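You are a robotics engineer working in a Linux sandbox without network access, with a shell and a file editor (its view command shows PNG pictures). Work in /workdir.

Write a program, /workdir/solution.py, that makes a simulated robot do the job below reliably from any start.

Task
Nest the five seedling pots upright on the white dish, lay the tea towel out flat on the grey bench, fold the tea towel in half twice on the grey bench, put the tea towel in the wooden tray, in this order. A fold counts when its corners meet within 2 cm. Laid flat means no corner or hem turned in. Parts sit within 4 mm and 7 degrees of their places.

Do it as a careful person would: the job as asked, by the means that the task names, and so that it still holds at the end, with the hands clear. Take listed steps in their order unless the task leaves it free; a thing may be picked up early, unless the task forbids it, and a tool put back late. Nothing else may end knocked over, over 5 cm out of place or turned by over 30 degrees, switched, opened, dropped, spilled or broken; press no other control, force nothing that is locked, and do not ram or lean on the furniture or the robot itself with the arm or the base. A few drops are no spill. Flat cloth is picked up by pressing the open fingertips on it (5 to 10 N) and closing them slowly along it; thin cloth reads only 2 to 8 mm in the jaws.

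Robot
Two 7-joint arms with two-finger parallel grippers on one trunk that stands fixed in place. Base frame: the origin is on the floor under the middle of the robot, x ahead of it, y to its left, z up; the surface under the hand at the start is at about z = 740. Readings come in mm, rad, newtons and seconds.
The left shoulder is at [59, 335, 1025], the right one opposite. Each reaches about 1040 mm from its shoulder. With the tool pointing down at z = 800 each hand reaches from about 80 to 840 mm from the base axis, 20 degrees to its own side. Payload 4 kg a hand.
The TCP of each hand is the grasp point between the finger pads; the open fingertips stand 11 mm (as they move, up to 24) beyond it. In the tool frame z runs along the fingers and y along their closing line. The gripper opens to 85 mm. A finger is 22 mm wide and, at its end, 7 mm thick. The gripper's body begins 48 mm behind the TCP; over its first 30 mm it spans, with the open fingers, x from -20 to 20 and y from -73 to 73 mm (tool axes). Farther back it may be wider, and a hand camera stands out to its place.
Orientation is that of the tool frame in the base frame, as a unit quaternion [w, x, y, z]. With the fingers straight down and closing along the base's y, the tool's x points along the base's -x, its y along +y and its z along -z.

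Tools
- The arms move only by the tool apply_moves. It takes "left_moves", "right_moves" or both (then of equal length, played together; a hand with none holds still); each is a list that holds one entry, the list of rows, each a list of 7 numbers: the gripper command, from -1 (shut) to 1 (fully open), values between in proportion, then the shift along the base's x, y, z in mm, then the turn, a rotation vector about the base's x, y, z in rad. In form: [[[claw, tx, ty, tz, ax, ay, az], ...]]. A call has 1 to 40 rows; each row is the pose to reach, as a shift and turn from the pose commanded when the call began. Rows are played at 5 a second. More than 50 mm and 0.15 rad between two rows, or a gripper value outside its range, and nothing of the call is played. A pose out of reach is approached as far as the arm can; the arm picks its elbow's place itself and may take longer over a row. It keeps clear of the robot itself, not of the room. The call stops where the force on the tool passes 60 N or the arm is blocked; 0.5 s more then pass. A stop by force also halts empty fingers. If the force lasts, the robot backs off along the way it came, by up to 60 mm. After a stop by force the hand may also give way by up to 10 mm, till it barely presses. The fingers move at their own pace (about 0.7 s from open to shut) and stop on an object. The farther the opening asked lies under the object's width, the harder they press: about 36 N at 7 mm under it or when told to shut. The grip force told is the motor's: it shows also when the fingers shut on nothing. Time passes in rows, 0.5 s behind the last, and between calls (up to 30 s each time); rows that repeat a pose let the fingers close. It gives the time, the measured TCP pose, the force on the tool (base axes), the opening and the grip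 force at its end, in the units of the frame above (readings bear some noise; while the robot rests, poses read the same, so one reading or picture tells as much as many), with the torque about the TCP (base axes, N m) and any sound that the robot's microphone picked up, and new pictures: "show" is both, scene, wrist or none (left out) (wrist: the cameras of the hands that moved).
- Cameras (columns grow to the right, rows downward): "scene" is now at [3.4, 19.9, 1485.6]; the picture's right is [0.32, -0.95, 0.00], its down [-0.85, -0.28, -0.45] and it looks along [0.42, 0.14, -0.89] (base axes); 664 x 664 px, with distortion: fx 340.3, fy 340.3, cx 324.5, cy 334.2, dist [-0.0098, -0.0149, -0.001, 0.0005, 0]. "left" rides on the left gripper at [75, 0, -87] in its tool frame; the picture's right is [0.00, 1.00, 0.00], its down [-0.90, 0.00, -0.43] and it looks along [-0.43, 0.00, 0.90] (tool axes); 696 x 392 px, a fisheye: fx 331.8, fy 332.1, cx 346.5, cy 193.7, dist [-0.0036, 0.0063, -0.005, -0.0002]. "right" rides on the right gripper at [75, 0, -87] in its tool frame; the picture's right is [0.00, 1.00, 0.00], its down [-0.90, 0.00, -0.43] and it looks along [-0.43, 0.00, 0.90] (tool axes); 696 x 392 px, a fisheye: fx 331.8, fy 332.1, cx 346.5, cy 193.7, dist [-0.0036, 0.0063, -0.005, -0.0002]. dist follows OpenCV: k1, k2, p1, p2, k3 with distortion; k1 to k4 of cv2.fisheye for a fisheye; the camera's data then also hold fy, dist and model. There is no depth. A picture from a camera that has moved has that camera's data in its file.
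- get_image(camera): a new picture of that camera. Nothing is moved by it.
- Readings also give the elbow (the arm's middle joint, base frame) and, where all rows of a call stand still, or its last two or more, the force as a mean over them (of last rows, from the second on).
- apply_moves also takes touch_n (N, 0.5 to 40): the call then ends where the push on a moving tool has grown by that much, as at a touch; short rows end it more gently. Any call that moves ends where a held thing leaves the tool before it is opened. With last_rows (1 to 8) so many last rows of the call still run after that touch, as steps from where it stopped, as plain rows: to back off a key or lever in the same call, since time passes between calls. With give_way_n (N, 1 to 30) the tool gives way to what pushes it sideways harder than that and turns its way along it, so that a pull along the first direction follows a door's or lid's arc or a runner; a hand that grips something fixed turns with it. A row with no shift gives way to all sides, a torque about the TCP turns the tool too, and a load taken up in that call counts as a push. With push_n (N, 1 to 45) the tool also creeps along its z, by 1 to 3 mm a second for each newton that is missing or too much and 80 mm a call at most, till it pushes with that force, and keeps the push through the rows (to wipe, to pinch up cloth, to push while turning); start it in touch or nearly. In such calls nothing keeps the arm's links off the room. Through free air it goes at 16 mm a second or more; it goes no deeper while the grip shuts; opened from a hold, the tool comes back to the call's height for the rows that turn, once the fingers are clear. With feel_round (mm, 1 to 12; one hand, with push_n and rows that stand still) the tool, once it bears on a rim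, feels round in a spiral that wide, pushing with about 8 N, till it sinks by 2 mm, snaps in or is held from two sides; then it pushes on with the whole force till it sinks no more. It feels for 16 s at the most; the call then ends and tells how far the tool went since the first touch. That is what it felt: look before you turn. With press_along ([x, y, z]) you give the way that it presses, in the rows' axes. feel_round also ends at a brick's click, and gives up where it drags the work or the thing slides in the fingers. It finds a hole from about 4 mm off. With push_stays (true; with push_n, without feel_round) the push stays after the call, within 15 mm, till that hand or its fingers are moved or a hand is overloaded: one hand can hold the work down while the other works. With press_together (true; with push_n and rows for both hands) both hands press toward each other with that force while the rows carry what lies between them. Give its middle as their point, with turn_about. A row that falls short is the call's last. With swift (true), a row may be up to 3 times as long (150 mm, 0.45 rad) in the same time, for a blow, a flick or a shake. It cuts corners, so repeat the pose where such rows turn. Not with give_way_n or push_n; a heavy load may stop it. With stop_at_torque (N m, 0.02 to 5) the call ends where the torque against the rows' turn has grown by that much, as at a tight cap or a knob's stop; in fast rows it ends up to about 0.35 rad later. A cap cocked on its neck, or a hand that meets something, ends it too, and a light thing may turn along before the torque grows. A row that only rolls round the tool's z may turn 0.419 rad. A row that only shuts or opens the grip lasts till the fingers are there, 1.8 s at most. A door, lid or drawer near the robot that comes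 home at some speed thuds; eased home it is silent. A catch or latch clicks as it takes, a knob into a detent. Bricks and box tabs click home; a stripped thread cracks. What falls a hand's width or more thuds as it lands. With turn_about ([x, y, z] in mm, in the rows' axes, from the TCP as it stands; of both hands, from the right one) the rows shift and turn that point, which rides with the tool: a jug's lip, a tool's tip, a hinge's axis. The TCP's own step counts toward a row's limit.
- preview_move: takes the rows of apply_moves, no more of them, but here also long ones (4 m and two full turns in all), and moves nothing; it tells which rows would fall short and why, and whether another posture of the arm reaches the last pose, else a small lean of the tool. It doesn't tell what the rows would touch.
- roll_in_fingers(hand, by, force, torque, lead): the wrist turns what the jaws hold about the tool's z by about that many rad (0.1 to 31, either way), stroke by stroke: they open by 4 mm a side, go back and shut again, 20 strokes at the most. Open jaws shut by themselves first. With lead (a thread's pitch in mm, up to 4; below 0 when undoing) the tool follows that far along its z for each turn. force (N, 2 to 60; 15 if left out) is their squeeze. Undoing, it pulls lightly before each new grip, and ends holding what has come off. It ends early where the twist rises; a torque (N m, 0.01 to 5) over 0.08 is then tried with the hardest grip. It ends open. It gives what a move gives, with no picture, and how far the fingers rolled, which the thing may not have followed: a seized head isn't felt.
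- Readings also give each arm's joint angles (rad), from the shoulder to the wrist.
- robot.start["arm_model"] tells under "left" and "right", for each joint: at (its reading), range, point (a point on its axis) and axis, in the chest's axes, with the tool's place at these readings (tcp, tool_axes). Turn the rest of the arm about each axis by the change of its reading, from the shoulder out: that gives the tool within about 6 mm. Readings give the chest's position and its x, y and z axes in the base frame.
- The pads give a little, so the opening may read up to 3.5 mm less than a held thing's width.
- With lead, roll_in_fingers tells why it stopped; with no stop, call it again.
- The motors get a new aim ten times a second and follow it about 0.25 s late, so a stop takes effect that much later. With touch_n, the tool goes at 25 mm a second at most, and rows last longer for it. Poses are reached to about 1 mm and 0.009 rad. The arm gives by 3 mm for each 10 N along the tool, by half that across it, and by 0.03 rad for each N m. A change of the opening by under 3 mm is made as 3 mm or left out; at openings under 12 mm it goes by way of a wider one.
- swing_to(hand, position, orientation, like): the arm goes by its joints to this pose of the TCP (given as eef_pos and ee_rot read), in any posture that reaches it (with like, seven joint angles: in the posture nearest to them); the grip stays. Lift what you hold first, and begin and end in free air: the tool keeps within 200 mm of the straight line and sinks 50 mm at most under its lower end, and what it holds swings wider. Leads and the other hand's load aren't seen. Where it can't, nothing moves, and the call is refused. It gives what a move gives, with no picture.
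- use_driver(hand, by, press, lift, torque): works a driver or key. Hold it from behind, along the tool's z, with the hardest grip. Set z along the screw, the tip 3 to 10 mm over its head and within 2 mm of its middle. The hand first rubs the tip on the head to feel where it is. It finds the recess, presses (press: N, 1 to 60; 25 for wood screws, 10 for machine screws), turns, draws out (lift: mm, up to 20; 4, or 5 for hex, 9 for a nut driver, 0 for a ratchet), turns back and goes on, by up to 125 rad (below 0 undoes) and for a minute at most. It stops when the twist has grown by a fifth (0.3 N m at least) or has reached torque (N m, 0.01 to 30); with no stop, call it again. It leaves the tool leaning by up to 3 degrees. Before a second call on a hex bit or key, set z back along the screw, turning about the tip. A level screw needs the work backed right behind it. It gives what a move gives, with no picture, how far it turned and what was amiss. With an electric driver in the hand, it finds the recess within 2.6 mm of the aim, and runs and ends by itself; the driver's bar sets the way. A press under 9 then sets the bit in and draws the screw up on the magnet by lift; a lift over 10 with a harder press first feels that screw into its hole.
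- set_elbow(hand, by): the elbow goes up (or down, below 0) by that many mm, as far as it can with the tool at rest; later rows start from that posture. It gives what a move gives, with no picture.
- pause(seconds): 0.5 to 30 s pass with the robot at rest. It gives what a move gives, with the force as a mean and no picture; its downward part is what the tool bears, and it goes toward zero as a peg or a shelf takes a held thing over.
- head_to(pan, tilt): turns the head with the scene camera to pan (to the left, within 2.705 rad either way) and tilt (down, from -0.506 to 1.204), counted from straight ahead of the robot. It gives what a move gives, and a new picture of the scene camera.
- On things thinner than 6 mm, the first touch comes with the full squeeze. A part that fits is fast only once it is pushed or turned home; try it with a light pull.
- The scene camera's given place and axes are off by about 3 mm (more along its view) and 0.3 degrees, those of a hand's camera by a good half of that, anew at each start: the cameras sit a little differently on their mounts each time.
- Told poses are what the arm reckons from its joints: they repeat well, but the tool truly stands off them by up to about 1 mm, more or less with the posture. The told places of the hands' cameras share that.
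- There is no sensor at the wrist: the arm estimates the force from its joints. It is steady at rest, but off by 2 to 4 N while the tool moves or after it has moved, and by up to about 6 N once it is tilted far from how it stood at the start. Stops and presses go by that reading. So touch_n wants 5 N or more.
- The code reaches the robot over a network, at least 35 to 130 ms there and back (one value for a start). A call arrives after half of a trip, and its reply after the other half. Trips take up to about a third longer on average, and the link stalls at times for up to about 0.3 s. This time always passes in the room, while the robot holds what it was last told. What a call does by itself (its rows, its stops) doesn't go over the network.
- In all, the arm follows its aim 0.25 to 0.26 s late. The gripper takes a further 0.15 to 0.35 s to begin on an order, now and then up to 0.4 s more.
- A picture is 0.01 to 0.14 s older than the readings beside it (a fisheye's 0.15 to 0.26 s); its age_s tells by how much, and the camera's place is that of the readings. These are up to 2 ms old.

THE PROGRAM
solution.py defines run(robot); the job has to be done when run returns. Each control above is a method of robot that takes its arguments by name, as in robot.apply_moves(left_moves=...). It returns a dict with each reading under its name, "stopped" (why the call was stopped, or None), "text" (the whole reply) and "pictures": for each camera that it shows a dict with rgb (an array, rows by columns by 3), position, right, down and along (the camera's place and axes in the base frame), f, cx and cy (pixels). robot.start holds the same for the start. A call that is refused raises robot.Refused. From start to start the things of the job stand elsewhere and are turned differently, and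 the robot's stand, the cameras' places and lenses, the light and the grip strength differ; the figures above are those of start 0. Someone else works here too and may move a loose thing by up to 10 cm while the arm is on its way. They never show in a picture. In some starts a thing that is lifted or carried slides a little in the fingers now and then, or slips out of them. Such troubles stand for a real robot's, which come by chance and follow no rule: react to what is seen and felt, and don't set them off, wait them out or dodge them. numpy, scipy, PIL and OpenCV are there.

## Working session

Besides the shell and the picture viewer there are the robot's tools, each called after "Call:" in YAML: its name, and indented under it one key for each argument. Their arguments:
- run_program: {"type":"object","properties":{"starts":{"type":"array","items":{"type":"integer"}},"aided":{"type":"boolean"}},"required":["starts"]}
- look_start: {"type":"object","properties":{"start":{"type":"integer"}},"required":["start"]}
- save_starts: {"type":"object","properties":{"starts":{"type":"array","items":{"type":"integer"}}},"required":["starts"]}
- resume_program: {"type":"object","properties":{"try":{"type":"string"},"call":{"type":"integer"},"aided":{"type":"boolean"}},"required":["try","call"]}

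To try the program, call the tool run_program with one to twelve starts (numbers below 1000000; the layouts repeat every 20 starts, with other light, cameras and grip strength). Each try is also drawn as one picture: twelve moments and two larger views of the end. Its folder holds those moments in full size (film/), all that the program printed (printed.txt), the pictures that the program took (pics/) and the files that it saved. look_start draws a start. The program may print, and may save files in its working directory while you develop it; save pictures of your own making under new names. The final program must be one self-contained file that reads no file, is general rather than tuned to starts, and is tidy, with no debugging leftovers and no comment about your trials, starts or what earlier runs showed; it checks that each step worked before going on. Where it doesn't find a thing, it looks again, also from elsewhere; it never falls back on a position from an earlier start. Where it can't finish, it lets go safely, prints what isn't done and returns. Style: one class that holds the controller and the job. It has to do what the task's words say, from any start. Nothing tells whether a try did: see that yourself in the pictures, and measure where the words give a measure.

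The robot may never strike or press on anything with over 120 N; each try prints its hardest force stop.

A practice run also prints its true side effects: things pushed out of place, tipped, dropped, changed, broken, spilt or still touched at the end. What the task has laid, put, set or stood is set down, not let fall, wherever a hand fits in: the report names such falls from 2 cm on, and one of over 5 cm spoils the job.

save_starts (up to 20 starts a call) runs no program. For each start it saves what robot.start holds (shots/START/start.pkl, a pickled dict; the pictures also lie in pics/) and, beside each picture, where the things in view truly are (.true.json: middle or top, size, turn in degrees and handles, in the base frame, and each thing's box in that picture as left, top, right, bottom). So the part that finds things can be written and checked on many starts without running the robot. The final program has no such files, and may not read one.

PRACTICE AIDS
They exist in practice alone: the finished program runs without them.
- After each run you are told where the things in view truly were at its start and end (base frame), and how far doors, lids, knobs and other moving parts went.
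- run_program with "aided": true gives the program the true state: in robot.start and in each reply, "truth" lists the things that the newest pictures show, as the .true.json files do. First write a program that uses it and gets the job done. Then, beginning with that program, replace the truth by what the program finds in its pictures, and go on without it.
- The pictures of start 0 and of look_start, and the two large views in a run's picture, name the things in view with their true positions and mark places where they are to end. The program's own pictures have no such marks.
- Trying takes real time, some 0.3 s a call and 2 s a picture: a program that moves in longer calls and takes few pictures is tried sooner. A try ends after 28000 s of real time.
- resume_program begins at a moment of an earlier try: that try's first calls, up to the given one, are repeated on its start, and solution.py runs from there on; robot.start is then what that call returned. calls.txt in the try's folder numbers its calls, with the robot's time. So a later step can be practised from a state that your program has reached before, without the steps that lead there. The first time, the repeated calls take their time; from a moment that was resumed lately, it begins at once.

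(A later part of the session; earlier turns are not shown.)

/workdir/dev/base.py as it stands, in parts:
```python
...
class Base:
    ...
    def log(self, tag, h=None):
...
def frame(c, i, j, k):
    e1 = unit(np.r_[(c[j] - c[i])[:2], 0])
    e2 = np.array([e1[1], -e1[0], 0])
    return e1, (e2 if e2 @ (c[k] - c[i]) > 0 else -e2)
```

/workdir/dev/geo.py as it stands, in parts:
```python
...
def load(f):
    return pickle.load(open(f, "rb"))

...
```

```bash
mkdir -p /workdir/dev && cd /workdir && cat > dev/main.py <<'E'
"""Nest the seedling pots on the dish, lay the tea towel flat, fold it twice and put it in the tray.

Places and directions in a plane are complex numbers, x + iy in the base frame. A hand's pose is the
place and height of its shut fingertips, the bearing of its camera, its lean and its opening.
"""
import cv2
import numpy as np
from scipy import ndimage, optimize
from scipy.spatial.transform import Rotation

HANDS = ("left", "right")
OTHER = {"left": "right", "right": "left"}
SIDE = {"left": 1, "right": -1}
INWARD = {"left": -np.pi / 2, "right": np.pi / 2}
SHOULDER = {"left": 59 + 335j, "right": 59 - 335j}
SHOULDER_Z = 1025.0
TIP = 24.0
WRIST = 334.0
BENCH = 740.0

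POT_RADIUS, POT_HEIGHT, POT_PITCH, POTS = 29.0, 56.0, 18.0, 5
DISH_RADIUS, DISH_HEIGHT, DISH_FLOOR = 37.0, 12.0, 4.0
LENGTH, WIDTH = 492.0, 340.0
STRIPES, PERIOD, BAND = 10, 49.2, 13.0


class Trouble(Exception):
    """A step did not work."""


def pose(at=np.nan, z=np.nan, yaw=np.nan, lean=np.nan, gap=np.nan):
    """A way point; what is left out stays as it is."""
    return np.array([at, z, yaw, lean, gap], complex)


def heading(angle):
    return np.exp(1j * angle)


def unit(vector):
    return vector / max(abs(vector), 1e-9)


def tilt(lean):
    return Rotation.from_rotvec([lean.imag, -lean.real, 0])


def tool_frame(way):
    """The TCP and the rotation of a pose."""
    turn = tilt(way[3]) * Rotation.from_euler("xz", [np.pi, way[2].real])
    return np.array([way[0].real, way[0].imag, way[1].real]) - turn.apply([0, 0, TIP]), turn


def level(z):
    """The map from places to points of a level plane."""
    return lambda at: np.stack([at.real, at.imag, np.full(np.shape(at), float(z))], -1)


def upright(foot, along):
    """The map from (length + i height) to points of an upright plane."""
    return lambda at: np.stack([foot.real + along.real * at.real, foot.imag + along.imag * at.real, at.imag], -1)


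def grid(u0, u1, v0, v1, step):
    return np.arange(u0, u1 + 0.01, step)[:, None] + 1j * np.arange(v0, v1 + 0.01, step)


def project(pic, points):
    rel = points - pic["position"]
    x, y, z = rel @ pic["right"], rel @ pic["down"], rel @ pic["along"]
    k = pic["dist"]
    if pic["model"] == "fisheye":
        r = np.hypot(x, y) + 1e-9
        t = np.arctan2(r, z)
        scale = t * np.polyval([k[3], k[2], k[1], k[0], 1], t * t) / r
        u, v = x * scale, y * scale
    else:
        a, b = x / np.maximum(z, 1e-3), y / np.maximum(z, 1e-3)
        r2 = np.minimum(a * a + b * b, 2.5)
        scale = np.polyval([k[4], k[1], k[0], 1], r2)
        u = a * scale + 2 * k[2] * a * b + k[3] * (r2 + 2 * a * a)
        v = b * scale + k[2] * (r2 + 2 * b * b) + 2 * k[3] * a * b
    return np.clip(pic["f"] * u + pic["cx"], -9, 9999), np.clip(pic["fy"] * v + pic["cy"], -9, 9999)


def sample(pic, layer, points):
    """A layer of the picture at a 2-D array of points; NaN where they are out of view."""
    u, v = project(pic, points)
    return cv2.remap(pic[layer], u.astype(np.float32), v.astype(np.float32), cv2.INTER_LINEAR, borderValue=np.nan)


def with_layers(pic):
    """Adds colour layers that are measured against the bench, so light and colour cast drop out."""
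    pic = dict(pic, colour=cv2.GaussianBlur(np.asarray(pic["rgb"], np.float32), (0, 0), 0.6) + 4)
    seen = sample(pic, "colour", level(BENCH)(grid(220, 900, -400, 750, 12))).reshape(-1, 3)
    seen = seen[np.all(seen > 0, axis=1)]
    if len(seen) < 50:
        seen = pic["colour"].reshape(-1, 3)
    white = np.median(seen[seen.min(1) >= np.median(seen.min(1))], 0)
    red, green, blue = np.moveaxis(pic["colour"] / white, 2, 0).astype(np.float32)
    dark = np.maximum(red, blue) < 0.22
    pic["light"] = np.log((red + green + blue) / 3)
    pic["red"] = np.log(red / green)
    pic["yellow"] = np.log(green / blue)
    pic["blue"] = np.where(dark, np.nan, np.clip((1 - red / blue) / 0.55, 0, 1)).astype(np.float32)
    return pic


def camera_place(pic):
    return complex(*pic["position"][:2])


def fit_rim(pic, layer, guess, z, radius, spread):
    """Fits a circle to where a layer falls off, on the side away from the camera.

    Gives its centre, the height at which it has the known radius, and the share of it that fits.
    """
    centre, size = guess, radius
    for reach in (8, 4):
        rays = unit(centre - camera_place(pic)) * heading(np.linspace(-spread, spread, 60))
        steps = size + np.arange(-reach, reach, 0.25)
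        values = sample(pic, layer, level(z)(centre + rays[:, None] * steps))
        if layer == "red":
            values = np.minimum(values, 0.55)
        fall = -ndimage.gaussian_filter1d(np.nan_to_num(values, nan=9), 3, axis=1, order=1)
        edge = centre + rays * steps[fall.argmax(1)]
        fit = optimize.least_squares(lambda p: abs(edge - p[0] - 1j * p[1]) - p[2],
                                     [centre.real, centre.imag, size], loss="cauchy", f_scale=0.5)
        centre, size = complex(*fit.x[:2]), fit.x[2]
    scale = radius / size
    good = (abs(fit.fun) < 1.0) & (fall.max(1) > 0.003)
    return (camera_place(pic) + (centre - camera_place(pic)) * scale,
            pic["position"][2] + (z - pic["position"][2]) * scale, good.mean())


def ring(inner, outer, step):
    half = step * np.ceil(outer / step)
    r = abs(grid(-half, half, -half, half, step))
    mask = ((r >= inner) & (r <= outer)).astype(np.float32)
    return mask / mask.sum()


def find_pots(pic, z):
    """Places of the pot rims that show at a height."""
    cells = grid(170, 900, -450, 900, 2.0)
    clay = (sample(pic, "red", level(z)(cells)) > 0.45).astype(np.float32)
    inside = cv2.filter2D(clay, -1, ring(0, POT_RADIUS - 2, 2.0))
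    score = inside - 0.6 * cv2.filter2D(clay, -1, ring(POT_RADIUS + 1, POT_RADIUS + 7, 2.0))
    pots = []
    while score.max() > 0.55:
        pots.append(cells.flat[score.argmax()])
        score[abs(cells - pots[-1]) < 1.8 * POT_RADIUS] = 0
    return pots


def find_dish(pic, around, reach):
    """The best match for a colourless disc that is lighter than its surround all the way round."""
    cells = around + grid(-reach - 45, reach + 45, -reach - 45, reach + 45, 1.5)
    points = level(BENCH + DISH_HEIGHT)(cells)
    light = sample(pic, "light", points)
    plain = (abs(sample(pic, "red", points)) < 0.15) & (light > -0.8)
    light = cv2.GaussianBlur(np.where(plain, light, np.nan), (0, 0), 0.8)
    steps = []
    for ray in heading(np.arange(24) * np.pi / 12):
        inner, outer = (ray * r / 1.5 for r in (DISH_RADIUS - 3, DISH_RADIUS + 3))
        steps.append(np.roll(light, (-round(inner.real), -round(inner.imag)), (0, 1))
                     - np.roll(light, (-round(outer.real), -round(outer.imag)), (0, 1)))
    score = np.clip(np.nan_to_num(steps), -0.1, 0.06).mean(0) / 0.06
    score[cv2.filter2D(plain.astype(np.float32), -1, ring(0, DISH_RADIUS - 4, 1.5)) < 0.9] = 0
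    score[abs(cells - around) > reach] = 0
    return cells.flat[score.argmax()], score.max()


def stripe_depth(at, count, width):
    """How far inside the stripes a place is; the first stripe runs from 0 to i * width."""
    nearest = np.clip(np.round(at.real / PERIOD), 0, count - 1) * PERIOD
    return np.minimum(BAND / 2 - abs(at.real - nearest), abs(width) / 2 - abs(at.imag - width / 2))


def find_stripes(pic, plane, count, width, window, guess, reach, angles):
    """Fits the part of the stripe pattern inside a window.

    Gives the end of the first stripe, the direction across the stripes, and how well they fit (0 to 1).
    """
    step = 3.0
    cells = grid(*window, step)
    middle = cells.mean()
    pattern = np.clip(stripe_depth(cells, count, width) / 2, -1, 1).astype(np.float32)
    reach = step * round(reach / step)
    wide = grid(window[0] - reach, window[1] + reach, window[2] - reach, window[3] + reach, step)
    best = (-np.inf,)
    for angle in angles:
        blue = np.nan_to_num(sample(pic, "blue", plane(guess + heading(angle) * (wide - middle))))
        _, score, _, (j, i) = cv2.minMaxLoc(cv2.matchTemplate(blue, pattern, cv2.TM_CCORR))
        if score > best[0]:
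            best = score, guess + heading(angle) * (wide[i, j] - cells[0, 0]), angle
    cells = grid(*window, 1.5)
    depth = stripe_depth(cells, count, width)
    pattern = np.clip(depth / 2, -1, 1)
    arm = abs(cells[0, 0] - middle)

    def seen(p):
        return np.nan_to_num(sample(pic, "blue", plane(complex(p[0], p[1]) + heading(p[2] / arm) * (cells - middle))))

    start = np.array([best[1].real, best[1].imag, best[2] * arm])
    fit = optimize.minimize(lambda p: -(seen(p) * pattern).mean(), start, method="Nelder-Mead",
                            options=dict(initial_simplex=start + np.vstack([np.zeros(3), 3 * np.eye(3)]), xatol=0.2))
    blue = seen(fit.x) > 0.5
    quality = blue[depth > 2.5].mean() - blue[depth < -3].sum() / (depth > 0).sum()
    axis = heading(fit.x[2] / arm)
    return complex(*fit.x[:2]) - axis * middle, axis, quality


def lowest_blue(pic, foot, top):
    """The ray to the lowest blue of a cloth that hangs over a place, or None."""
    plane = upright(foot, 1j * unit(foot - camera_place(pic)))
    cells = grid(-170, 170, BENCH + 40, top, 1.5)
    blue = ndimage.binary_opening(sample(pic, "blue", plane(cells)) > 0.5, np.ones((2, 2)))
    if blue.sum() < 12:
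        return None
    spots = cells[blue]
    bottom = np.sort(spots.imag)[2]
    return plane(np.array(spots.real[spots.imag < bottom + 15].mean() + 1j * bottom))


def crossing(eyes, points):
    """The point nearest to the rays from eyes through points, and how far it is off them."""
    rays = [(p - e) / np.linalg.norm(p - e) for e, p in zip(eyes, points)]
    across = [np.eye(3) - np.outer(r, r) for r in rays]
    point = np.linalg.solve(sum(across), sum(a @ e for a, e in zip(across, eyes)))
    return point, max(np.linalg.norm(a @ (point - e)) for a, e in zip(across, eyes))


class Job:
    def __init__(self, robot):
        self.robot = robot
        self.now = robot.start
        self.yaw = {hand: np.pi for hand in HANDS}
        self.gap = {hand: 85.0 for hand in HANDS}
        self.nested = 0

    # Moving and looking

    def state(self, hand):
        w, x, y, z = self.now[hand + "_ee_rot"]
        turn = Rotation.from_quat([x, y, z, w])
        axis = turn.apply([0, 0, 1])
        tip = np.array(self.now[hand + "_eef_pos"]) + TIP * axis
        lean = unit(complex(*axis[:2])) * np.arccos(np.clip(-axis[2], -1, 1))
        side = complex(*(tilt(lean).inv() * turn).apply([1, 0, 0])[:2])
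        self.yaw[hand] += np.angle(side / heading(self.yaw[hand]))
        return pose(complex(*tip[:2]), tip[2], self.yaw[hand], lean, self.gap[hand])

    def place(self, hand):
        return self.state(hand)[0]

    def height(self, hand):
        return self.state(hand)[1].real

    def opening(self, hand):
        return self.now[hand + "_finger_gap"]

    def move(self, ways, step=44.0, hold=0, **options):
        """Takes the hands together through their way points; False where the robot stopped early."""
        goals, legs = {hand: self.state(hand) for hand in ways}, []
        for k in range(max(map(len, ways.values()))):
            points = {hand: way[min(k, len(way) - 1)] for hand, way in ways.items()}
            goals = {hand: np.where(np.isnan(points[hand]), goals[hand], points[hand]) for hand in ways}
            legs.append(goals)
        while legs:
            rows = [{hand: self.state(hand) for hand in ways}]
            while legs and len(rows) <= 34:
                here, there = rows[-1], legs[0]
                change = [abs(there[hand] - here[hand]) for hand in ways]
                count = int(np.ceil(max(max(np.hypot(c[0], c[1]) / step, (c[2] + c[3]) / 0.14, 1) for c in change)))
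                fits = min(count, 35 - len(rows))
                rows += [{hand: here[hand] + (there[hand] - here[hand]) * (k + 1) / count for hand in ways}
                         for k in range(fits)]
                if fits == count:
                    legs.pop(0)
            if not self.play(rows + ([] if legs else rows[-1:] * hold), options):
                return False
            if legs and self.miss(rows[-1]) > 40:
                raise Trouble("a pose is out of reach")
        if not options and self.miss(goals) > 25:
            raise Trouble("a pose is out of reach")
        return True

    def play(self, rows, options):
        moves = {}
        for hand in rows[0]:
            start, facing = tool_frame(rows[0][hand])
            lines = []
            for row in rows[1:]:
                tcp, turn = tool_frame(row[hand])
                claw = np.clip(row[hand][4].real / 42.5 - 1, -1, 1)
                lines.append([float(x) for x in (claw, *(tcp - start), *(turn * facing.inv()).as_rotvec())])
            moves[hand + "_moves"] = [lines]
        self.now = self.robot.apply_moves(**moves, **options)
        for hand, last in rows[-1].items():
            self.gap[hand] = last[4].real
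            self.yaw[hand] = (self.yaw[hand] + last[2].real) / 2
        return not self.now["stopped"]

    def miss(self, goals):
        return max(np.hypot(*abs(self.state(hand) - goal)[:2]) for hand, goal in goals.items())

    def go(self, hand, *way, **options):
        return self.move({hand: way}, **options)

    def travel(self, ways, **options):
        """A move that nothing should stop."""
        if not self.move(ways, **options):
            raise Trouble(self.now["stopped"])

    def look(self, camera):
        return with_layers(self.robot.get_image(camera=camera)["pictures"][camera])

    def lean_for(self, hand, at, z, yaw):
        """The least lean about the closing line with which a hand reaches a place."""
        for angle in sorted(np.arange(-10, 17) * 0.05, key=abs):
            wrist = at - WRIST * np.sin(angle) * heading(yaw) - SHOULDER[hand]
            if 262 < np.hypot(abs(wrist), z + WRIST * np.cos(angle) - SHOULDER_Z) < 715:
                return angle * heading(yaw)
        raise Trouble("a place is out of reach")

    def over(self, hand, at, z, yaw, gap=np.nan):
        return pose(at, z, yaw, self.lean_for(hand, at, z, yaw), gap)

    def rise(self, hand, z):
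        return pose(z=max(z, self.height(hand)))

    def park(self, *hands):
        self.travel({hand: [self.rise(hand, 930), pose(340 + 100j + 500j * SIDE[hand], 1030, 1.2 * -SIDE[hand], 0, 85)]
                     for hand in hands})

    # The bench

    def survey(self):
        """Finds the bench's front edge, the tray, and how far back the bench is clear beside it."""
        self.now = self.robot.head_to(pan=0.25, tilt=1.0)
        pic = self.look("scene")
        cells = grid(100, 300, -100, 300, 2.0)
        top = (sample(pic, "light", level(BENCH)(cells)) > -0.5) & (sample(pic, "yellow", level(BENCH)(cells)) < 0.2)
        self.edge = np.median(cells.real[ndimage.binary_opening(top, np.ones((5, 1))).argmax(0), 0])
        cells = grid(self.edge + 5, 900, -450, 750, 2.0)
        points = level(BENCH + 28)(cells)
        red, yellow = sample(pic, "red", points), sample(pic, "yellow", points)
        wood = ndimage.binary_opening((red > 0.17) & (red < 0.5) & (yellow > 0.3) & (yellow < 1.0), np.ones((4, 4)))
        labels, _ = ndimage.label(wood)
        self.tray = None
        for k in np.argsort(-np.bincount(labels.ravel())[1:])[:3]:
            spots = cells[labels == k + 1]
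            centre, size, angle = cv2.minAreaRect(np.c_[spots.real, spots.imag].astype(np.float32))
            if 200 < min(size) < 275 and 280 < max(size) < 350:
                axis = heading(np.radians(angle)) * (1 if size[0] > size[1] else 1j)
                self.tray = complex(*centre), axis * np.sign(axis.real), max(size), min(size)
        return pic

    # The pots

    def stack_top(self, count):
        return BENCH + DISH_FLOOR + POT_HEIGHT + POT_PITCH * (count - 1)

    def nest_pots(self, pic):
        hand = "left"
        pots = find_pots(pic, BENCH + POT_HEIGHT)
        self.travel({hand: [pose(np.mean(pots) + 80 - 40j, 1050, -np.pi / 2, 0)]})
        pic = self.look(hand)
        self.dish, score = find_dish(pic, np.mean(pots), 300)
        pots = find_pots(pic, BENCH + POT_HEIGHT)
        while self.nested < POTS:
            pots.sort(key=lambda p: abs(p - self.dish))
            pot = pots.pop(0)
            yaw = self.take_pot(hand, pot, pots)
            self.set_pot(hand, yaw)
            self.nested += 1
        self.travel({hand: [pose(z=self.stack_top(POTS) + 45)]})
        self.look(hand)

    def take_pot(self, hand, pot, others):
        others = np.array([*others, self.dish])

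        def room(yaw):
            fingers = pot + heading(yaw) * np.array([11 + 48j, -11 + 48j, 11 - 48j, -11 - 48j])
            return min(abs(fingers[:, None] - others).min(), POT_RADIUS + 22) - abs(yaw)

        yaw = max(np.linspace(-np.pi / 2, np.pi / 2, 13), key=room)
        rim = BENCH + POT_HEIGHT
        clear = max(rim, self.stack_top(self.nested)) + 25
        self.travel({hand: [self.rise(hand, clear), pose(pot, clear, yaw, 0, 74), pose(z=rim + 35)]})
        pic = self.look(hand)
        pot = min(find_pots(pic, rim), key=lambda p: abs(p - pot))
        pot, z, share = fit_rim(pic, "red", pot, rim, POT_RADIUS, 1.8)
        self.travel({hand: [pose(pot, rim + 8, yaw, 0)]})
        self.go(hand, pose(pot, rim - 17), step=5, touch_n=8)
        self.go(hand, pose(gap=52))
        return yaw

    def set_pot(self, hand, yaw):
        top = self.stack_top(self.nested) if self.nested else BENCH + DISH_HEIGHT
        carry = max(top, BENCH + POT_HEIGHT) + POT_HEIGHT - 17 + 14
        self.travel({hand: [pose(z=carry), pose(self.dish - 55 * heading(yaw), carry, yaw, 0)]})
        pic = self.look(hand)
        if self.nested:
            self.dish, z, share = fit_rim(pic, "red", self.dish, top, POT_RADIUS, 2.2)
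        else:
            self.dish, score = find_dish(pic, self.dish, 120)
            self.dish, z, share = fit_rim(pic, "light", self.dish, top, DISH_RADIUS, 2.6)
        seat = self.stack_top(self.nested + 1) - 17
        self.travel({hand: [pose(self.dish, carry, yaw, 0)]})
        self.go(hand, pose(self.dish, seat - 4, yaw, 0), step=5, touch_n=5)
        self.go(hand, pose(gap=72))
        self.travel({hand: [pose(z=seat + 45)]})

    # Holding cloth

    def press(self, spots, gap, push=9.0, layers=1, lean=0):
        """Presses the fingertips on the cloth; spots holds a place and a yaw for each hand."""
        touch = np.interp(gap, [0, 30, 45, 60, 85], [1.5, 1, -0.5, -3.7, -12]) + BENCH + 2.5 * layers
        ways = {}
        for hand, (at, yaw) in spots.items():
            down = self.over(hand, at, touch + 5, yaw, gap)
            down[3] += lean
            ways[hand] = [down + pose(0, 45, 0, 0, 0), down]
        self.travel(ways)
        self.bear_down(spots, push)

    def bear_down(self, hands, push):
        for _ in range(4):
            self.move({hand: [pose()] for hand in hands}, hold=2, push_n=push)
            if all(self.now[hand + "_contact_force"][2] > push - 3 for hand in hands):
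                return

    def pinch(self, spots, gap, push=9.0, **options):
        self.press(spots, gap, push, **options)
        self.move({hand: [pose(gap=0)] for hand in spots}, push_n=push)

    def holds(self, hand):
        return self.opening(hand) > 0.5

    def carry(self, ways, **options):
        self.travel(ways, **options)
        if not all(map(self.holds, ways)):
            raise Trouble("the towel slipped out")

    def pair(self, middle, half, z, lean=0, axis=1):
        """Poses of both hands side by side, their cameras toward each other."""
        return [pose(middle + 1j * axis * SIDE[hand] * half, z, INWARD[hand] + np.angle(axis), lean) for hand in HANDS]

    def carry_pairs(self, pairs, **options):
        self.carry(dict(zip(HANDS, zip(*pairs))), **options)

    # Laying the towel flat

    def grab_heap(self, hand):
        cells = grid(self.edge, 760, -450, 700, 3.0)
        spots = cells[sample(self.look("scene"), "blue", level(BENCH + 20)(cells)) > 0.5]
        at = spots[abs(spots - spots.mean()).argmin()]
        yaw = INWARD[hand] / 2
        self.travel({hand: [self.over(hand, at, 950, yaw, 60), self.over(hand, at, 830, yaw)]})
        self.go(hand, pose(z=BENCH - 8), step=5, touch_n=5)
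        self.move({hand: [pose(gap=0)]}, push_n=7)
        self.carry({hand: [pose(z=950), pose(z=1150, lean=0.7 * unit(at - SHOULDER[hand]))]}, step=35)

    def take_lowest(self, holder):
        """Hangs the towel from one hand and takes its lowest corner with the other; gives the length between."""
        taker, foot, aim = OTHER[holder], 500 + 0j, 945.0
        high, low = heading(-0.96 * SIDE[holder]), heading(-1.3 * SIDE[taker])
        back = 1j * SIDE[taker] * -low
        view = pose(foot - 130 * low, aim - 30, np.angle(low), 1.45 * low, 85)
        top = 1510.0
        self.carry({holder: [pose(foot, top, np.angle(high), 1.4 * high)]}, step=35)
        self.travel({taker: [view + pose(-40 * low, 100, 0, 0, 0), view]}, hold=2)
        for _ in range(8):
            first = self.look(taker)
            point = lowest_blue(first, foot, aim + 70)
            if point is not None and point[2] < aim + 25:
                break
            top -= 85 if point is None else point[2] - aim
            self.carry({holder: [pose(z=top)]}, step=30, hold=2)
        else:
            raise Trouble("the towel's lowest corner does not show")
        self.travel({taker: [view + pose(80 * back, 0, 0, 0, 0)]}, hold=1)
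        second = self.look(taker)
        other = lowest_blue(second, foot, aim + 70)
        tip, off = crossing([first["position"], second["position"]], [point, other])
        at, z = complex(*tip[:2]), tip[2] + 12
        self.travel({taker: [pose(at - 70 * low, z + 10, lean=1.3 * low), pose(at + 18 * low, z - 5)]}, step=30)
        self.look(taker)
        self.go(taker, pose(gap=0))
        self.look(taker)
        if not self.holds(taker):
            raise Trouble("the corner was missed")
        return np.hypot(abs(self.place(holder) - at), self.height(holder) - z)

    def hand_over(self, holder, length):
        """Brings the lower hand over the upper one, which then lets go."""
        taker, foot, side = OTHER[holder], 500 + 0j, 1j * SIDE[holder]
        low = self.height(taker)
        inward = heading(-1.3 * SIDE[holder])
        self.carry({holder: [pose(foot + 100 * side, low + 0.85 * length), pose(z=1080, yaw=np.angle(inward), lean=0.9 * inward)],
                    taker: [pose(foot - 60 * side, low + 0.1 * length), pose(z=1080 + 0.6 * length)]}, step=35)
        self.go(holder, pose(gap=85))
        self.travel({holder: [pose(foot + 240 * side, 1090)]})

    def lay_diagonal(self, length):
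        """Lays the towel down from two opposite corners, so that the other two stick out; the left hand lets go."""
        half = length / 2 - 8
        y = 1j * (self.dish.imag + 5 - half)

        def both(x, z, left, right):
            ends = self.pair(x + y, half, z)
            ends[0][3], ends[1][3] = -1j * left, 1j * right
            return ends

        self.carry_pairs([both(540, 1130, 0.6, 0.7)], step=35, hold=2)
        self.look("scene")
        self.carry_pairs([both(590, 1090, 0.5, 0.6), both(460, 1000, 0.5, 0.4), both(350, 900, 0.5, 0.2),
                          both(255, 800, 0.5, 0)], step=28)
        self.go("left", pose(z=780))
        self.go("left", pose(gap=60))
        self.travel({"left": [pose(self.place("left") + 50j, 850), pose(z=930)]})

    def pinch_peak(self):
        """The left hand pinches the corner that shares a hem with the right hand's."""
        axis = heading(2.18)
        guess = self.place("right") - 1j * axis * 290
        yaw = np.angle(1j * axis)
        self.travel({"left": [self.over("left", guess + 30, 930, yaw, 85)]})
        pic = self.look("left")
        end, axis, quality = find_stripes(pic, level(BENCH + 2), 2, WIDTH, (-51, 60, -30, 60), guess, 130,
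                                          2.18 + np.arange(-8, 9) * 0.1)
        if quality < 0.6:
            raise Trouble("no corner sticks out")
        hem = end - axis * (PERIOD - BAND / 2 if self.white_end(pic, end, axis) else BAND / 2)
        self.pinch({"left": (hem + axis * (36 + 16j), yaw + np.angle(1j * axis / heading(yaw)))}, 54)
        self.look("left")
        if not self.holds("left"):
            raise Trouble("the corner was missed")

    def lane(self):
        centre, axis, length, width = self.tray
        tray = centre.imag + abs(axis.imag) * length / 2 + abs(axis.real) * width / 2
        return 1j * ((tray + self.dish.imag - DISH_RADIUS) / 2 - 5)

    def spread(self):
        """Lays the towel out from two corners of a hem, and lets that hem drop over the bench's front edge."""
        y = self.lane()
        self.carry({hand: [pose(z=self.height(hand) + 90)] for hand in HANDS}, step=30)
        self.carry_pairs([self.pair(430 + y - 40j, 125, 1030, 0.1), self.pair(560 + y - 20j, 125, 1290, 1.0)], step=35)
        wide = self.pair(560 + y - 20j, 175, 1290, 1.0)
        self.move({hand: [end] for hand, end in zip(HANDS, wide)}, step=5, touch_n=5)
        half = abs(self.place("left") - self.place("right")) / 2 - 5
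        y += 1j * (WIDTH / 2 - 16 - half)
        self.carry_pairs([self.pair(600 + y, half, 1280, 1.1)], hold=3)
        self.look("scene")
        drop = self.edge - 25
        self.carry_pairs([self.pair(x + y, half, z, lean) for x, z, lean in
                          [(680, 1250, 1.2), (540, 1170, 0.8), (390, 1020, 0.2), (240, 870, -0.4), (drop, 810, -0.7)]], step=28)
        self.look("scene")
        self.carry_pairs([self.pair(drop + y, half, 765, -0.7)], step=20)
        self.move({hand: [pose(gap=50)] for hand in HANDS})
        self.travel({hand: [pose(z=850), pose(self.place(hand) + 150, 900, lean=0)] for hand in HANDS})

    def slide_flat(self):
        """Draws the far hem back with the fingertips, till the near one has come up over the edge."""
        y = self.lane()
        guess = self.edge + 370 + y
        self.travel({hand: [self.over(hand, guess + 130j * SIDE[hand], 900, INWARD[hand], 85)] for hand in HANDS})
        ends = {}
        for hand in HANDS:
            pic = self.look(hand)
            window = (-51, 110, -30, 90) if hand == "left" else (-51, 110, -90, 30)
            end, axis, quality = find_stripes(pic, level(BENCH + 2), 3, SIDE[hand] * WIDTH, window,
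                                              guess + 140j * SIDE[hand], 120, np.pi + np.arange(-6, 7) * 0.07)
            if quality < 0.6:
                raise Trouble("a far corner does not show")
            white = self.white_end(pic, end, axis)
            ends[hand] = end - axis * (PERIOD - BAND / 2 if white else BAND / 2) + axis * (16 + 26j * SIDE[hand])
        self.press({hand: (ends[hand], INWARD[hand]) for hand in HANDS}, 0, push=6)
        half = abs(ends["left"] - ends["right"]) / 2 + 1
        far = self.edge + 25 + LENGTH - 16
        ways = {}
        for hand in HANDS:
            goal = far + y + 1j * SIDE[hand] * half
            ways[hand] = [pose(goal, lean=self.lean_for(hand, goal, BENCH, INWARD[hand]))]
        self.move(ways, step=10, push_n=6)
        self.travel({hand: [pose(z=800)] for hand in HANDS}, step=20)
        return white

    def flatten(self):
        self.grab_heap("left")
        holder = "left"
        for turn in range(5):
            length = self.take_lowest(holder)
            if turn and length > 500:
                break
            self.hand_over(holder, length)
            holder = OTHER[holder]
        self.lay_diagonal(length)
        self.pinch_peak()
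        self.spread()
        return self.slide_flat()

    # Folding

    def fold_once(self, far_white):
        y = self.lane()
        middle = self.edge + 25 + LENGTH / 2 + y
        self.travel({hand: [pose(z=900), self.over(hand, middle + 140j * SIDE[hand], 960, INWARD[hand], 85)] for hand in HANDS})
        self.look("scene")
        spots = {}
        for hand in HANDS:
            pic = self.look(hand)
            window = (-30, 475, -30, 90) if hand == "left" else (-30, 475, -90, 30)
            end, axis, quality = find_stripes(pic, level(BENCH + 2), STRIPES, SIDE[hand] * WIDTH, window,
                                              middle + 140j * SIDE[hand], 60, np.pi + np.arange(-6, 7) * 0.03)
            if quality < 0.6:
                raise Trouble("the towel is not flat")
            along = LENGTH / 2 - (PERIOD - BAND / 2 if far_white else BAND / 2)
            spots[hand] = end + axis * (along + 22j * SIDE[hand]), INWARD[hand] + np.angle(-axis)
        self.pinch(spots, 50)
        half = abs(spots["left"][0] - spots["right"][0]) / 2
        y = 1j * (spots["left"][0] + spots["right"][0]).imag / 2
        self.carry({hand: [pose(z=BENCH + 100)] for hand in HANDS}, step=20)
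        self.carry_pairs([self.pair(middle.real + y, half, 1010), self.pair(590 + y, half, 1005, 0.2)], step=25, hold=3)
        self.look("scene")
        self.carry_pairs([self.pair(x + y, half, z, lean) for x, z, lean in
                          [(560, 985, 0.15), (460, 930, 0), (300, 770, -0.1), (275, 750, -0.2)]], step=20)
        self.move({hand: [pose(gap=40)] for hand in HANDS})
        self.travel({hand: [pose(self.place(hand) - 10, 790), pose(z=850)] for hand in HANDS}, step=25)
        return 275 + LENGTH / 4 - 12 + y

    def in_line(self, middle, half, z, axis=1, lean=0):
        """Poses of both hands along a crease that points away from the robot, the left hand nearer."""
        return [pose(middle - axis * SIDE[hand] * half, z, np.angle(axis), lean) for hand in HANDS]

    def fold_again(self, middle):
        self.travel({"right": [pose(z=930), pose(450 - 200j, 1000, 0, 0)], "left": [pose(z=930), pose(middle + 10, 1010, 0, 0, 85)]})
        self.look("scene")
        pic = self.look("left")
        end, axis, quality = find_stripes(pic, level(BENCH + 4), 5, WIDTH, (-20, 217, -30, 370), middle, 80, np.arange(-6, 7) * 0.03)
        centre = end + axis * (2 * PERIOD + 1j * WIDTH / 2)
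        centre += axis * self.fold_shift(centre, axis)
        half = 97
        self.travel({"left": [pose(centre - axis * half, 860)]})
        self.travel({"right": [pose(centre + axis * (half + 20), 900)]})
        self.pinch({hand: (centre - axis * SIDE[hand] * half, np.angle(axis)) for hand in HANDS}, self.GAP2, self.PUSH2, layers=2)
        self.look("right")
        self.carry({hand: [pose(z=BENCH + 70)] for hand in HANDS}, step=15)
        self.carry_pairs([self.in_line(centre, half, 935, axis), self.in_line(centre + 50j * axis, half, 930, axis, 0.15j)], step=20, hold=3)
        self.look("scene")
        self.carry_pairs([self.in_line(centre + 1j * axis * v, half, z, axis) for v, z in
                          [(30, 912), (-50, 865), (-140, 775), (-160, 754)]], step=16)
        self.move({hand: [pose(gap=40)] for hand in HANDS})
        self.travel({hand: [pose(self.place(hand) - 10j * axis, 790), pose(z=850)] for hand in HANDS}, step=25)
        return centre - 85j * axis, axis

    def stow(self, middle, axis):
        self.travel({"right": [pose(z=900), pose(middle + 220, 930, lean=0.3)], "left": [pose(z=900), pose(middle, 950, gap=85)]})
        pic = self.look("left")
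        end, axis, quality = find_stripes(pic, level(BENCH + 8), 5, WIDTH / 2, (-20, 217, -30, 200), middle, 60, np.angle(axis) + np.arange(-6, 7) * 0.03)
        crease = end + axis * 2 * PERIOD
        crease += axis * self.fold_shift(crease, axis)
        half = 92
        grip = crease + 1j * axis * self.INSET
        self.travel({"left": [pose(grip - axis * half, 860)]})
        self.travel({"right": [pose(grip + axis * (half + 20), 900, lean=0)]})
        self.pinch({hand: (grip - axis * SIDE[hand] * half, np.angle(axis)) for hand in HANDS}, self.GAP3, self.PUSH3, layers=4,
                   lean=1j * axis * self.TILT3)
        self.look("right")
        self.carry_pairs([self.in_line(grip + 30j * axis, half, 800, axis), self.in_line(grip + 80j * axis, half, 900, axis),
                          self.in_line(grip + 80j * axis, half, 965, axis)], step=18)
        centre, axis, length, width = self.tray
        self.carry_pairs([self.in_line(centre + 1j * axis * 125, half, 950, axis)], step=25, hold=3)
        self.look("scene")
        self.carry_pairs([self.in_line(centre + 1j * axis * v, half, z, axis) for v, z in
                          [(110, 930), (20, 875), (-65, 785), (-80, 762)]], step=16)
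        self.move({hand: [pose(gap=36)] for hand in HANDS})
        self.travel({hand: [pose(self.place(hand) - 5j * axis, 800), pose(z=900)] for hand in HANDS}, step=25)
        self.look("right")

    def work(self):
        self.park(*HANDS)
        self.nest_pots(self.survey())
        self.park("left")
        far_white = self.flatten()
        self.stow(*self.fold_again(self.fold_once(far_white)))
        self.park(*HANDS)
        self.look("scene")


def run(robot):
    Job(robot).work()
E
cat > dev/t_pots.py <<'E'
import sys,json,time; sys.path.insert(0,'dev')
from main import *
import pickle
class R:
    def __init__(s,S): s.start=S
    def head_to(s,**k): return s.start
    def get_image(s,camera): return s.start
for s in range(20):
    S=pickle.load(open(f'shots/{s}/start.pkl','rb'))
    T=json.load(open(f'shots/{s}/pics/000_left.true.json'))['things']+json.load(open(f'shots/{s}/pics/000_scene.true.json'))['things']
    pots=np.array([complex(*t['centre'][:2]) for t in T if t['name']=='seedling pot']); dish=[complex(*t['centre'][:2]) for t in T if t['name']=='white dish'][0]
    tr=[t for t in T if t['name']=='wooden tray'][0]
    j=Job(R(S)); sc=j.survey()
    pic=with_layers(S['pictures']['left']); t=time.time()
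    P=find_pots(pic,796); F=[fit_rim(pic,'red',p,796,29,1.8) for p in P]
    d,sc1=find_dish(pic,400+520j,300); d2,z,sh=fit_rim(pic,'light',d,752,37,2.6)
    ds,sc2=find_dish(sc,400+520j,300)
    print(s,'edge',j.edge,'tray',j.tray and (np.round(j.tray[0]-complex(*tr['centre'][:2])),round((np.degrees(np.angle(j.tray[1]))-tr['yaw'])%180-90,1),round(j.tray[2]),round(j.tray[3])),'sp',[round(abs(pots-p).min()) for p in find_pots(sc,796)],
      'hp',[(round(abs(pots-p).min(),1),round(z),round(sh,1)) for p,z,sh in F][:2],'dish',round(abs(d-dish),1),round(sc1,2),np.round(d2-dish,1),round(z),round(sh,2),'sd',round(abs(ds-dish)),round(sc2,2),round(time.time()-t,1))
E
python dev/t_pots.py 2>&1 | sed 's/np.float64//g; s/np.complex128//g'
```

```text
0 edge 178.0 tray ((-4+2j), (0.3), 311, 235) sp [9, 11, 9, 9, 14] hp [((1.0), 790, (1.0)), ((21.6), 731, (0.5))] dish 5.2 1.0 (-2.3-1.1j) 753 1.0 sd 6 1.0 0.3
1 edge 182.0 tray ((-3+9j), (0.2), 314, 238) sp [5, 7, 6, 6, 7] hp [((2.8), 792, (1.0)), ((16.4), 760, (0.6))] dish 4.7 1.0 (-1.4-1.5j) 754 0.98 sd 4 1.0 0.2
2 edge 182.0 tray ((-4+6j), (-0.3), 312, 237) sp [1, 2, 3, 1, 2] hp [((3.1), 791, (1.0)), ((2.6), 795, (1.0))] dish 4.3 1.0 (-1.8+3.4j) 752 1.0 sd 4 1.0 0.2
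3 edge 182.0 tray ((-0-1j), (-0.5), 314, 241) sp [9, 7, 9, 9, 7] hp [((1.6), 796, (0.9)), ((2.1), 797, (0.8))] dish 4.3 1.0 (-3-2.4j) 756 0.93 sd 4 1.0 0.2
4 edge 182.0 tray ((-4+5j), (-0.4), 315, 232) sp [3, 2, 4, 3, 3] hp [((1.5), 795, (1.0)), ((1.5), 797, (1.0))] dish 5.0 0.99 (-2.9-0.9j) 757 1.0 sd 1 1.0 0.2
5 edge 184.0 tray ((2-0j), (0.1), 317, 237) sp [9, 12, 10, 10, 10] hp [((1.6), 795, (1.0)), ((2.7), 791, (1.0))] dish 2.9 1.0 -1.3j 754 0.98 sd 2 1.0 0.2
6 edge 184.0 tray ((0j), (0.0), 316, 237) sp [6, 7, 5, 6, 6] hp [((0.6), 789, (1.0)), ((0.6), 791, (0.9))] dish 4.6 1.0 (-2.1-0.2j) 752 0.95 sd 2 1.0 0.2
7 edge 180.0 tray ((-0-0j), (0.3), 318, 236) sp [3, 2, 1, 2, 3] hp [((2.7), 794, (0.9)), ((2.6), 792, (1.0))] dish 5.7 1.0 (-3.9-1.1j) 755 0.98 sd 5 0.97 0.2
8 edge 180.0 tray ((-3-1j), (0.4), 316, 236) sp [6, 8, 7, 7] hp [((2.1), 794, (1.0)), ((1.9), 792, (1.0))] dish 1.1 1.0 (0.7-0.3j) 754 1.0 sd 3 0.98 0.2
9 edge 180.0 tray ((-8+2j), (0.5), 312, 231) sp [13, 12, 11, 13, 14] hp [((1.6), 789, (0.9)), ((0.9), 790, (1.0))] dish 2.1 1.0 (0.1+0.3j) 754 1.0 sd 8 1.0 0.2
10 edge 182.0 tray ((-1+0j), (0.7), 313, 237) sp [14, 14, 9, 13, 12] hp [((1.6), 794, (1.0)), ((3.1), 787, (1.0))] dish 5.6 0.99 (-1.9-2.7j) 757 0.88 sd 9 1.0 0.2
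11 edge 180.0 tray ((-5+5j), (-0.4), 316, 233) sp [3, 1, 1, 2, 2] hp [((0.8), 791, (1.0)), ((1.4), 788, (1.0))] dish 0.5 1.0 (-2-0.6j) 753 0.95 sd 4 1.0 0.2
12 edge 182.0 tray ((1+3j), (0.0), 320, 238) sp [3, 2, 4, 1, 7] hp [((3.4), 787, (0.8)), ((3.1), 790, (1.0))] dish 1.5 1.0 (1.2-0.3j) 753 1.0 sd 6 1.0 0.2
13 edge 180.0 tray ((-4+1j), (0.1), 314, 236) sp [11, 10, 12, 12, 12] hp [((2.3), 789, (0.9)), ((3.1), 793, (0.9))] dish 3.9 1.0 (-1.7-1.1j) 754 1.0 sd 6 1.0 0.2
14 edge 178.0 tray ((-6+0j), (0.2), 315, 232) sp [8, 8, 9, 9, 9] hp [((1.6), 795, (1.0)), ((2.0), 797, (1.0))] dish 2.5 1.0 (-0.8+1.5j) 756 1.0 sd 7 1.0 0.2
15 edge 182.0 tray ((-5+1j), (-0.1), 317, 233) sp [3, 2, 2, 1, 1] hp [((1.0), 795, (1.0)), ((0.9), 800, (0.8))] dish 3.5 1.0 (-1.3-0.3j) 759 1.0 sd 1 1.0 0.2
16 edge 180.0 tray ((-5+5j), (0.2), 317, 233) sp [3, 3, 2, 1, 3] hp [((0.2), 792, (1.0)), ((1.1), 791, (0.9))] dish 1.4 1.0 (-1.1+0.7j) 753 0.92 sd 7 0.88 0.2
17 edge 174.0 tray ((-11+0j), (0.0), 312, 232) sp [12, 14, 13, 13, 12] hp [((2.2), 785, (0.9)), ((14.8), 760, (0.9))] dish 6.2 1.0 (-2.5-1.9j) 752 1.0 sd 12 1.0 0.2
18 edge 186.0 tray ((-0+6j), (0.2), 316, 225) sp [7, 8, 6, 7, 7] hp [((3.5), 790, (1.0)), ((4.0), 793, (1.0))] dish 6.0 1.0 (-2.6+3.5j) 754 0.93 sd 5 1.0 0.2
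19 edge 178.0 tray ((-10+8j), (-0.6), 311, 230) sp [3, 6, 6, 3, 2] hp [((2.8), 793, (1.0)), ((3.0), 793, (0.9))] dish 4.1 1.0 (0.4-2.7j) 753 1.0 sd 5 0.87 0.2
```

```bash
cd /workdir && cat > dev/dry.py <<'E'
"""Kinematic dry run with stubbed vision: catches Python errors, reach problems and arm clashes."""
import sys,json,pickle,inspect; sys.path.insert(0,'dev')
import numpy as np, main, geo
from main import *
def seg(a,b,c,d):
    t=np.linspace(0,1,12)[:,None]; return np.linalg.norm((a+t*(b-a))[:,None]-(c+t*(d-c))[None],axis=2).min()
class Fake:
    class Refused(Exception): pass
    def __init__(s,S):
        s.start=S; s.q={h:np.array(S[h+'_joint angles']) for h in HANDS}; s.gap={h:85 for h in HANDS}; s.t=0; s.said={}
        s.cmd={h:geo.fk(h,s.q[h])[:2] for h in HANDS}; s.start=dict(S,**s.read())
    def read(s):
        o={'stopped':None,'time_s':s.t}
        for h in HANDS:
            P,R=s.cmd[h]; x,y,z,w=Rotation.from_matrix(R).as_quat()
            o.update({h+'_eef_pos':P,h+'_ee_rot':[w,x,y,z],h+'_finger_gap':max(3,s.gap[h]),h+'_contact_force':[0,0,9]})
        return o
    def say(s,kind,v):
        f=[x for x in inspect.stack() if x.function not in ('say','apply_moves','play','move','go','travel','carry','carry_pairs')][0]
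        k=(f.function,f.lineno,kind); s.said[k]=max(s.said.get(k,-1e9),round(v,2))
    def apply_moves(s,left_moves=None,right_moves=None,**k):
        mv={h:m[0] for h,m in zip(HANDS,(left_moves,right_moves)) if m}
        base=dict(s.cmd); n=len(list(mv.values())[0]); assert n<=40
        for h,m in mv.items():
            m=np.array([[0]*7]+m); assert np.linalg.norm(np.diff(m[:,1:4],axis=0),axis=1).max()<=50
            r=Rotation.from_rotvec(m[:,4:]); assert (r[1:]*r[:-1].inv()).magnitude().max()<=0.15
        for i in range(n):
            for h,m in mv.items():
                p=base[h][0]+m[i][1:4]; r=Rotation.from_rotvec(m[i][4:])*Rotation.from_matrix(base[h][1])
                q=s.q[h].copy(); q[2]*=0.9
                s.q[h],e,er=geo.ik(h,p,r,q,40); s.cmd[h]=p,r.as_matrix(); s.gap[h]=(m[i][0]+1)*42.5
                if e>2 or er>0.02: s.say(h+' short',e+100*er)
            C={}
            for h in HANDS:
                P,R,pts,_=geo.fk(h,s.q[h])
                C[h]=[(pts[1],pts[3],50),(pts[3],pts[5],47),(pts[5],P-R[:,2]*100,47),(P-R[:,2]*100,P+R[:,2]*15,22),(P-R[:,2]*110+R[:,0]*30,P-R[:,2]*100+R[:,0]*80,28),(P-R[:,2]*150,P-R[:,2]*150-R[:,0]*55,28)]
            d=min(seg(a,b,c,e)-r1-r2 for a,b,r1 in C['left'] for c,e,r2 in C['right'])
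            if d<40: s.say('clash',-d)
            for h in HANDS:
                d=min(seg(a,b,np.array([3,10,740.]),np.array([3,20,1520.]))-r-50 for a,b,r in C[h])
                if d<40: s.say('trunk',-d)
                if s.stack is not None:
                    d=min(seg(a,b,s.stack-[0,0,100],s.stack)-r-29 for a,b,r in C[h])
                    if d<30: s.say('stack',-d)
        s.t+=n*.2+.5
        return s.read()
    stack=None
    def head_to(s,**k): return s.read()
    def get_image(s,camera): return s.start
def go(n):
    S=pickle.load(open(f'shots/{n}/start.pkl','rb'))
    T=json.load(open(f'shots/{n}/pics/000_left.true.json'))['things']+json.load(open(f'shots/{n}/pics/000_scene.true.json'))['things']
    pots=list({complex(*t['centre'][:2]) for t in T if t['name']=='seedling pot'}); dish=[complex(*t['centre'][:2]) for t in T if t['name']=='white dish'][0]
    main.find_pots=lambda pic,z:list(pots); main.find_dish=lambda *a:(dish,1); main.fit_rim=lambda pic,l,g,z,*a:(g,z,1)
    def fs(pic,plane,count,width,window,guess,reach,angles):
        ax=heading(np.mean(angles)); return guess-ax*complex(window[0]+window[1],window[2]+window[3])/2,ax,1
    main.find_stripes=fs; main.lowest_blue=lambda pic,foot,top:np.array([500,0,950.]); main.crossing=lambda e,p:(p[0],0)
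    R=Fake(S)
    class D(Job):
        GAP2=GAP3=60; PUSH2=PUSH3=9; INSET=20; TILT3=0
        def white_end(s,*a): return False
        def fold_shift(s,*a): return 0
        def flatten(s): R.stack=np.array([dish.real,dish.imag,850]); return Job.flatten(s)
    D(R).work()
    print(n,'time',round(R.t)); 
    for k,v in R.said.items(): print('   ',k,v)
for n in sys.argv[1:]: go(int(n))
E
time python dev/dry.py 0 1 8
```

```text
0 time 218
    ('lay_diagonal', 517, 'left short') 10.49
    ('lay_diagonal', 519, 'left short') 8.55
    ('spread', 551, 'clash') -28.93
    ('press', 426, 'clash') -14.0
    ('bear_down', 431, 'clash') -14.01
    ('pinch', 437, 'clash') -14.04
    ('fold_again', 651, 'clash') -21.21
    ('fold_again', 652, 'clash') -21.21
    ('fold_again', 654, 'clash') -18.99
    ('fold_again', 654, 'right short') 3.45
    ('fold_again', 656, 'clash') -21.34
    ('fold_again', 657, 'clash') -21.33
    ('stow', 661, 'clash') 19.5
    ('stow', 668, 'clash') 5.6
    ('stow', 673, 'clash') -13.99
    ('stow', 676, 'clash') -9.55
    ('stow', 678, 'clash') -10.97
    ('stow', 680, 'clash') -13.93
    ('stow', 681, 'clash') -7.87
    ('park', 334, 'clash') 5.97
1 time 219
    ('spread', 551, 'clash') -28.92
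    ('press', 426, 'clash') -14.0
    ('bear_down', 431, 'clash') -14.01
    ('pinch', 437, 'clash') -14.01
    ('fold_again', 651, 'clash') -21.23
    ('fold_again', 652, 'clash') -21.31
    ('fold_again', 654, 'clash') -21.23
    ('fold_again', 656, 'clash') -21.34
    ('fold_again', 657, 'clash') -21.33
    ('stow', 661, 'clash') 19.49
    ('stow', 668, 'clash') 8.06
    ('stow', 673, 'clash') -13.89
    ('stow', 676, 'clash') 28.25
    ('stow', 678, 'clash') 26.09
    ('stow', 680, 'clash') -14.01
    ('stow', 681, 'clash') 18.83
    ('stow', 681, 'left short') 9.72
    ('park', 334, 'left short') 15.72
    ('park', 334, 'clash') 34.11
8 time 219
    ('lay_diagonal', 517, 'left short') 24.9
    ('lay_diagonal', 519, 'left short') 22.46
    ('spread', 551, 'clash') -28.95
    ('fold_once', 627, 'right short') 6.18
    ('fold_again', 648, 'right short') 47.81
    ('press', 426, 'right short') 23.56
    ('press', 426, 'clash') 68.44
    ('press', 426, 'trunk') -23.92
    ('bear_down', 431, 'clash') 68.5
    ('bear_down', 431, 'trunk') -25.71
    ('pinch', 437, 'clash') 68.37
    ('pinch', 437, 'trunk') -29.32
    ('fold_again', 651, 'clash') 68.05
    ('fold_again', 651, 'trunk') -29.79
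    ('fold_again', 652, 'clash') 48.69
    ('fold_again', 652, 'right short') 47.52
    ('fold_again', 654, 'right short') 58.75
    ('fold_again', 654, 'clash') 28.4
    ('fold_again', 656, 'clash') 24.28
    ('fold_again', 657, 'clash') 22.76
    ('stow', 661, 'clash') 24.84
    ('stow', 661, 'right short') 9.0
    ('stow', 668, 'clash') -3.35
    ('stow', 669, 'clash') -22.18
    ('stow', 673, 'clash') -4.16
    ('stow', 673, 'right short') 16.7
    ('stow', 676, 'right short') 7.85
    ('stow', 676, 'clash') 50.91
    ('stow', 678, 'clash') 40.53
    ('stow', 680, 'clash') -13.98
    ('stow', 681, 'clash') 14.03
    ('park', 334, 'clash') 26.45
real	0m8.606s
user	0m8.528s
sys	0m0.276s
```

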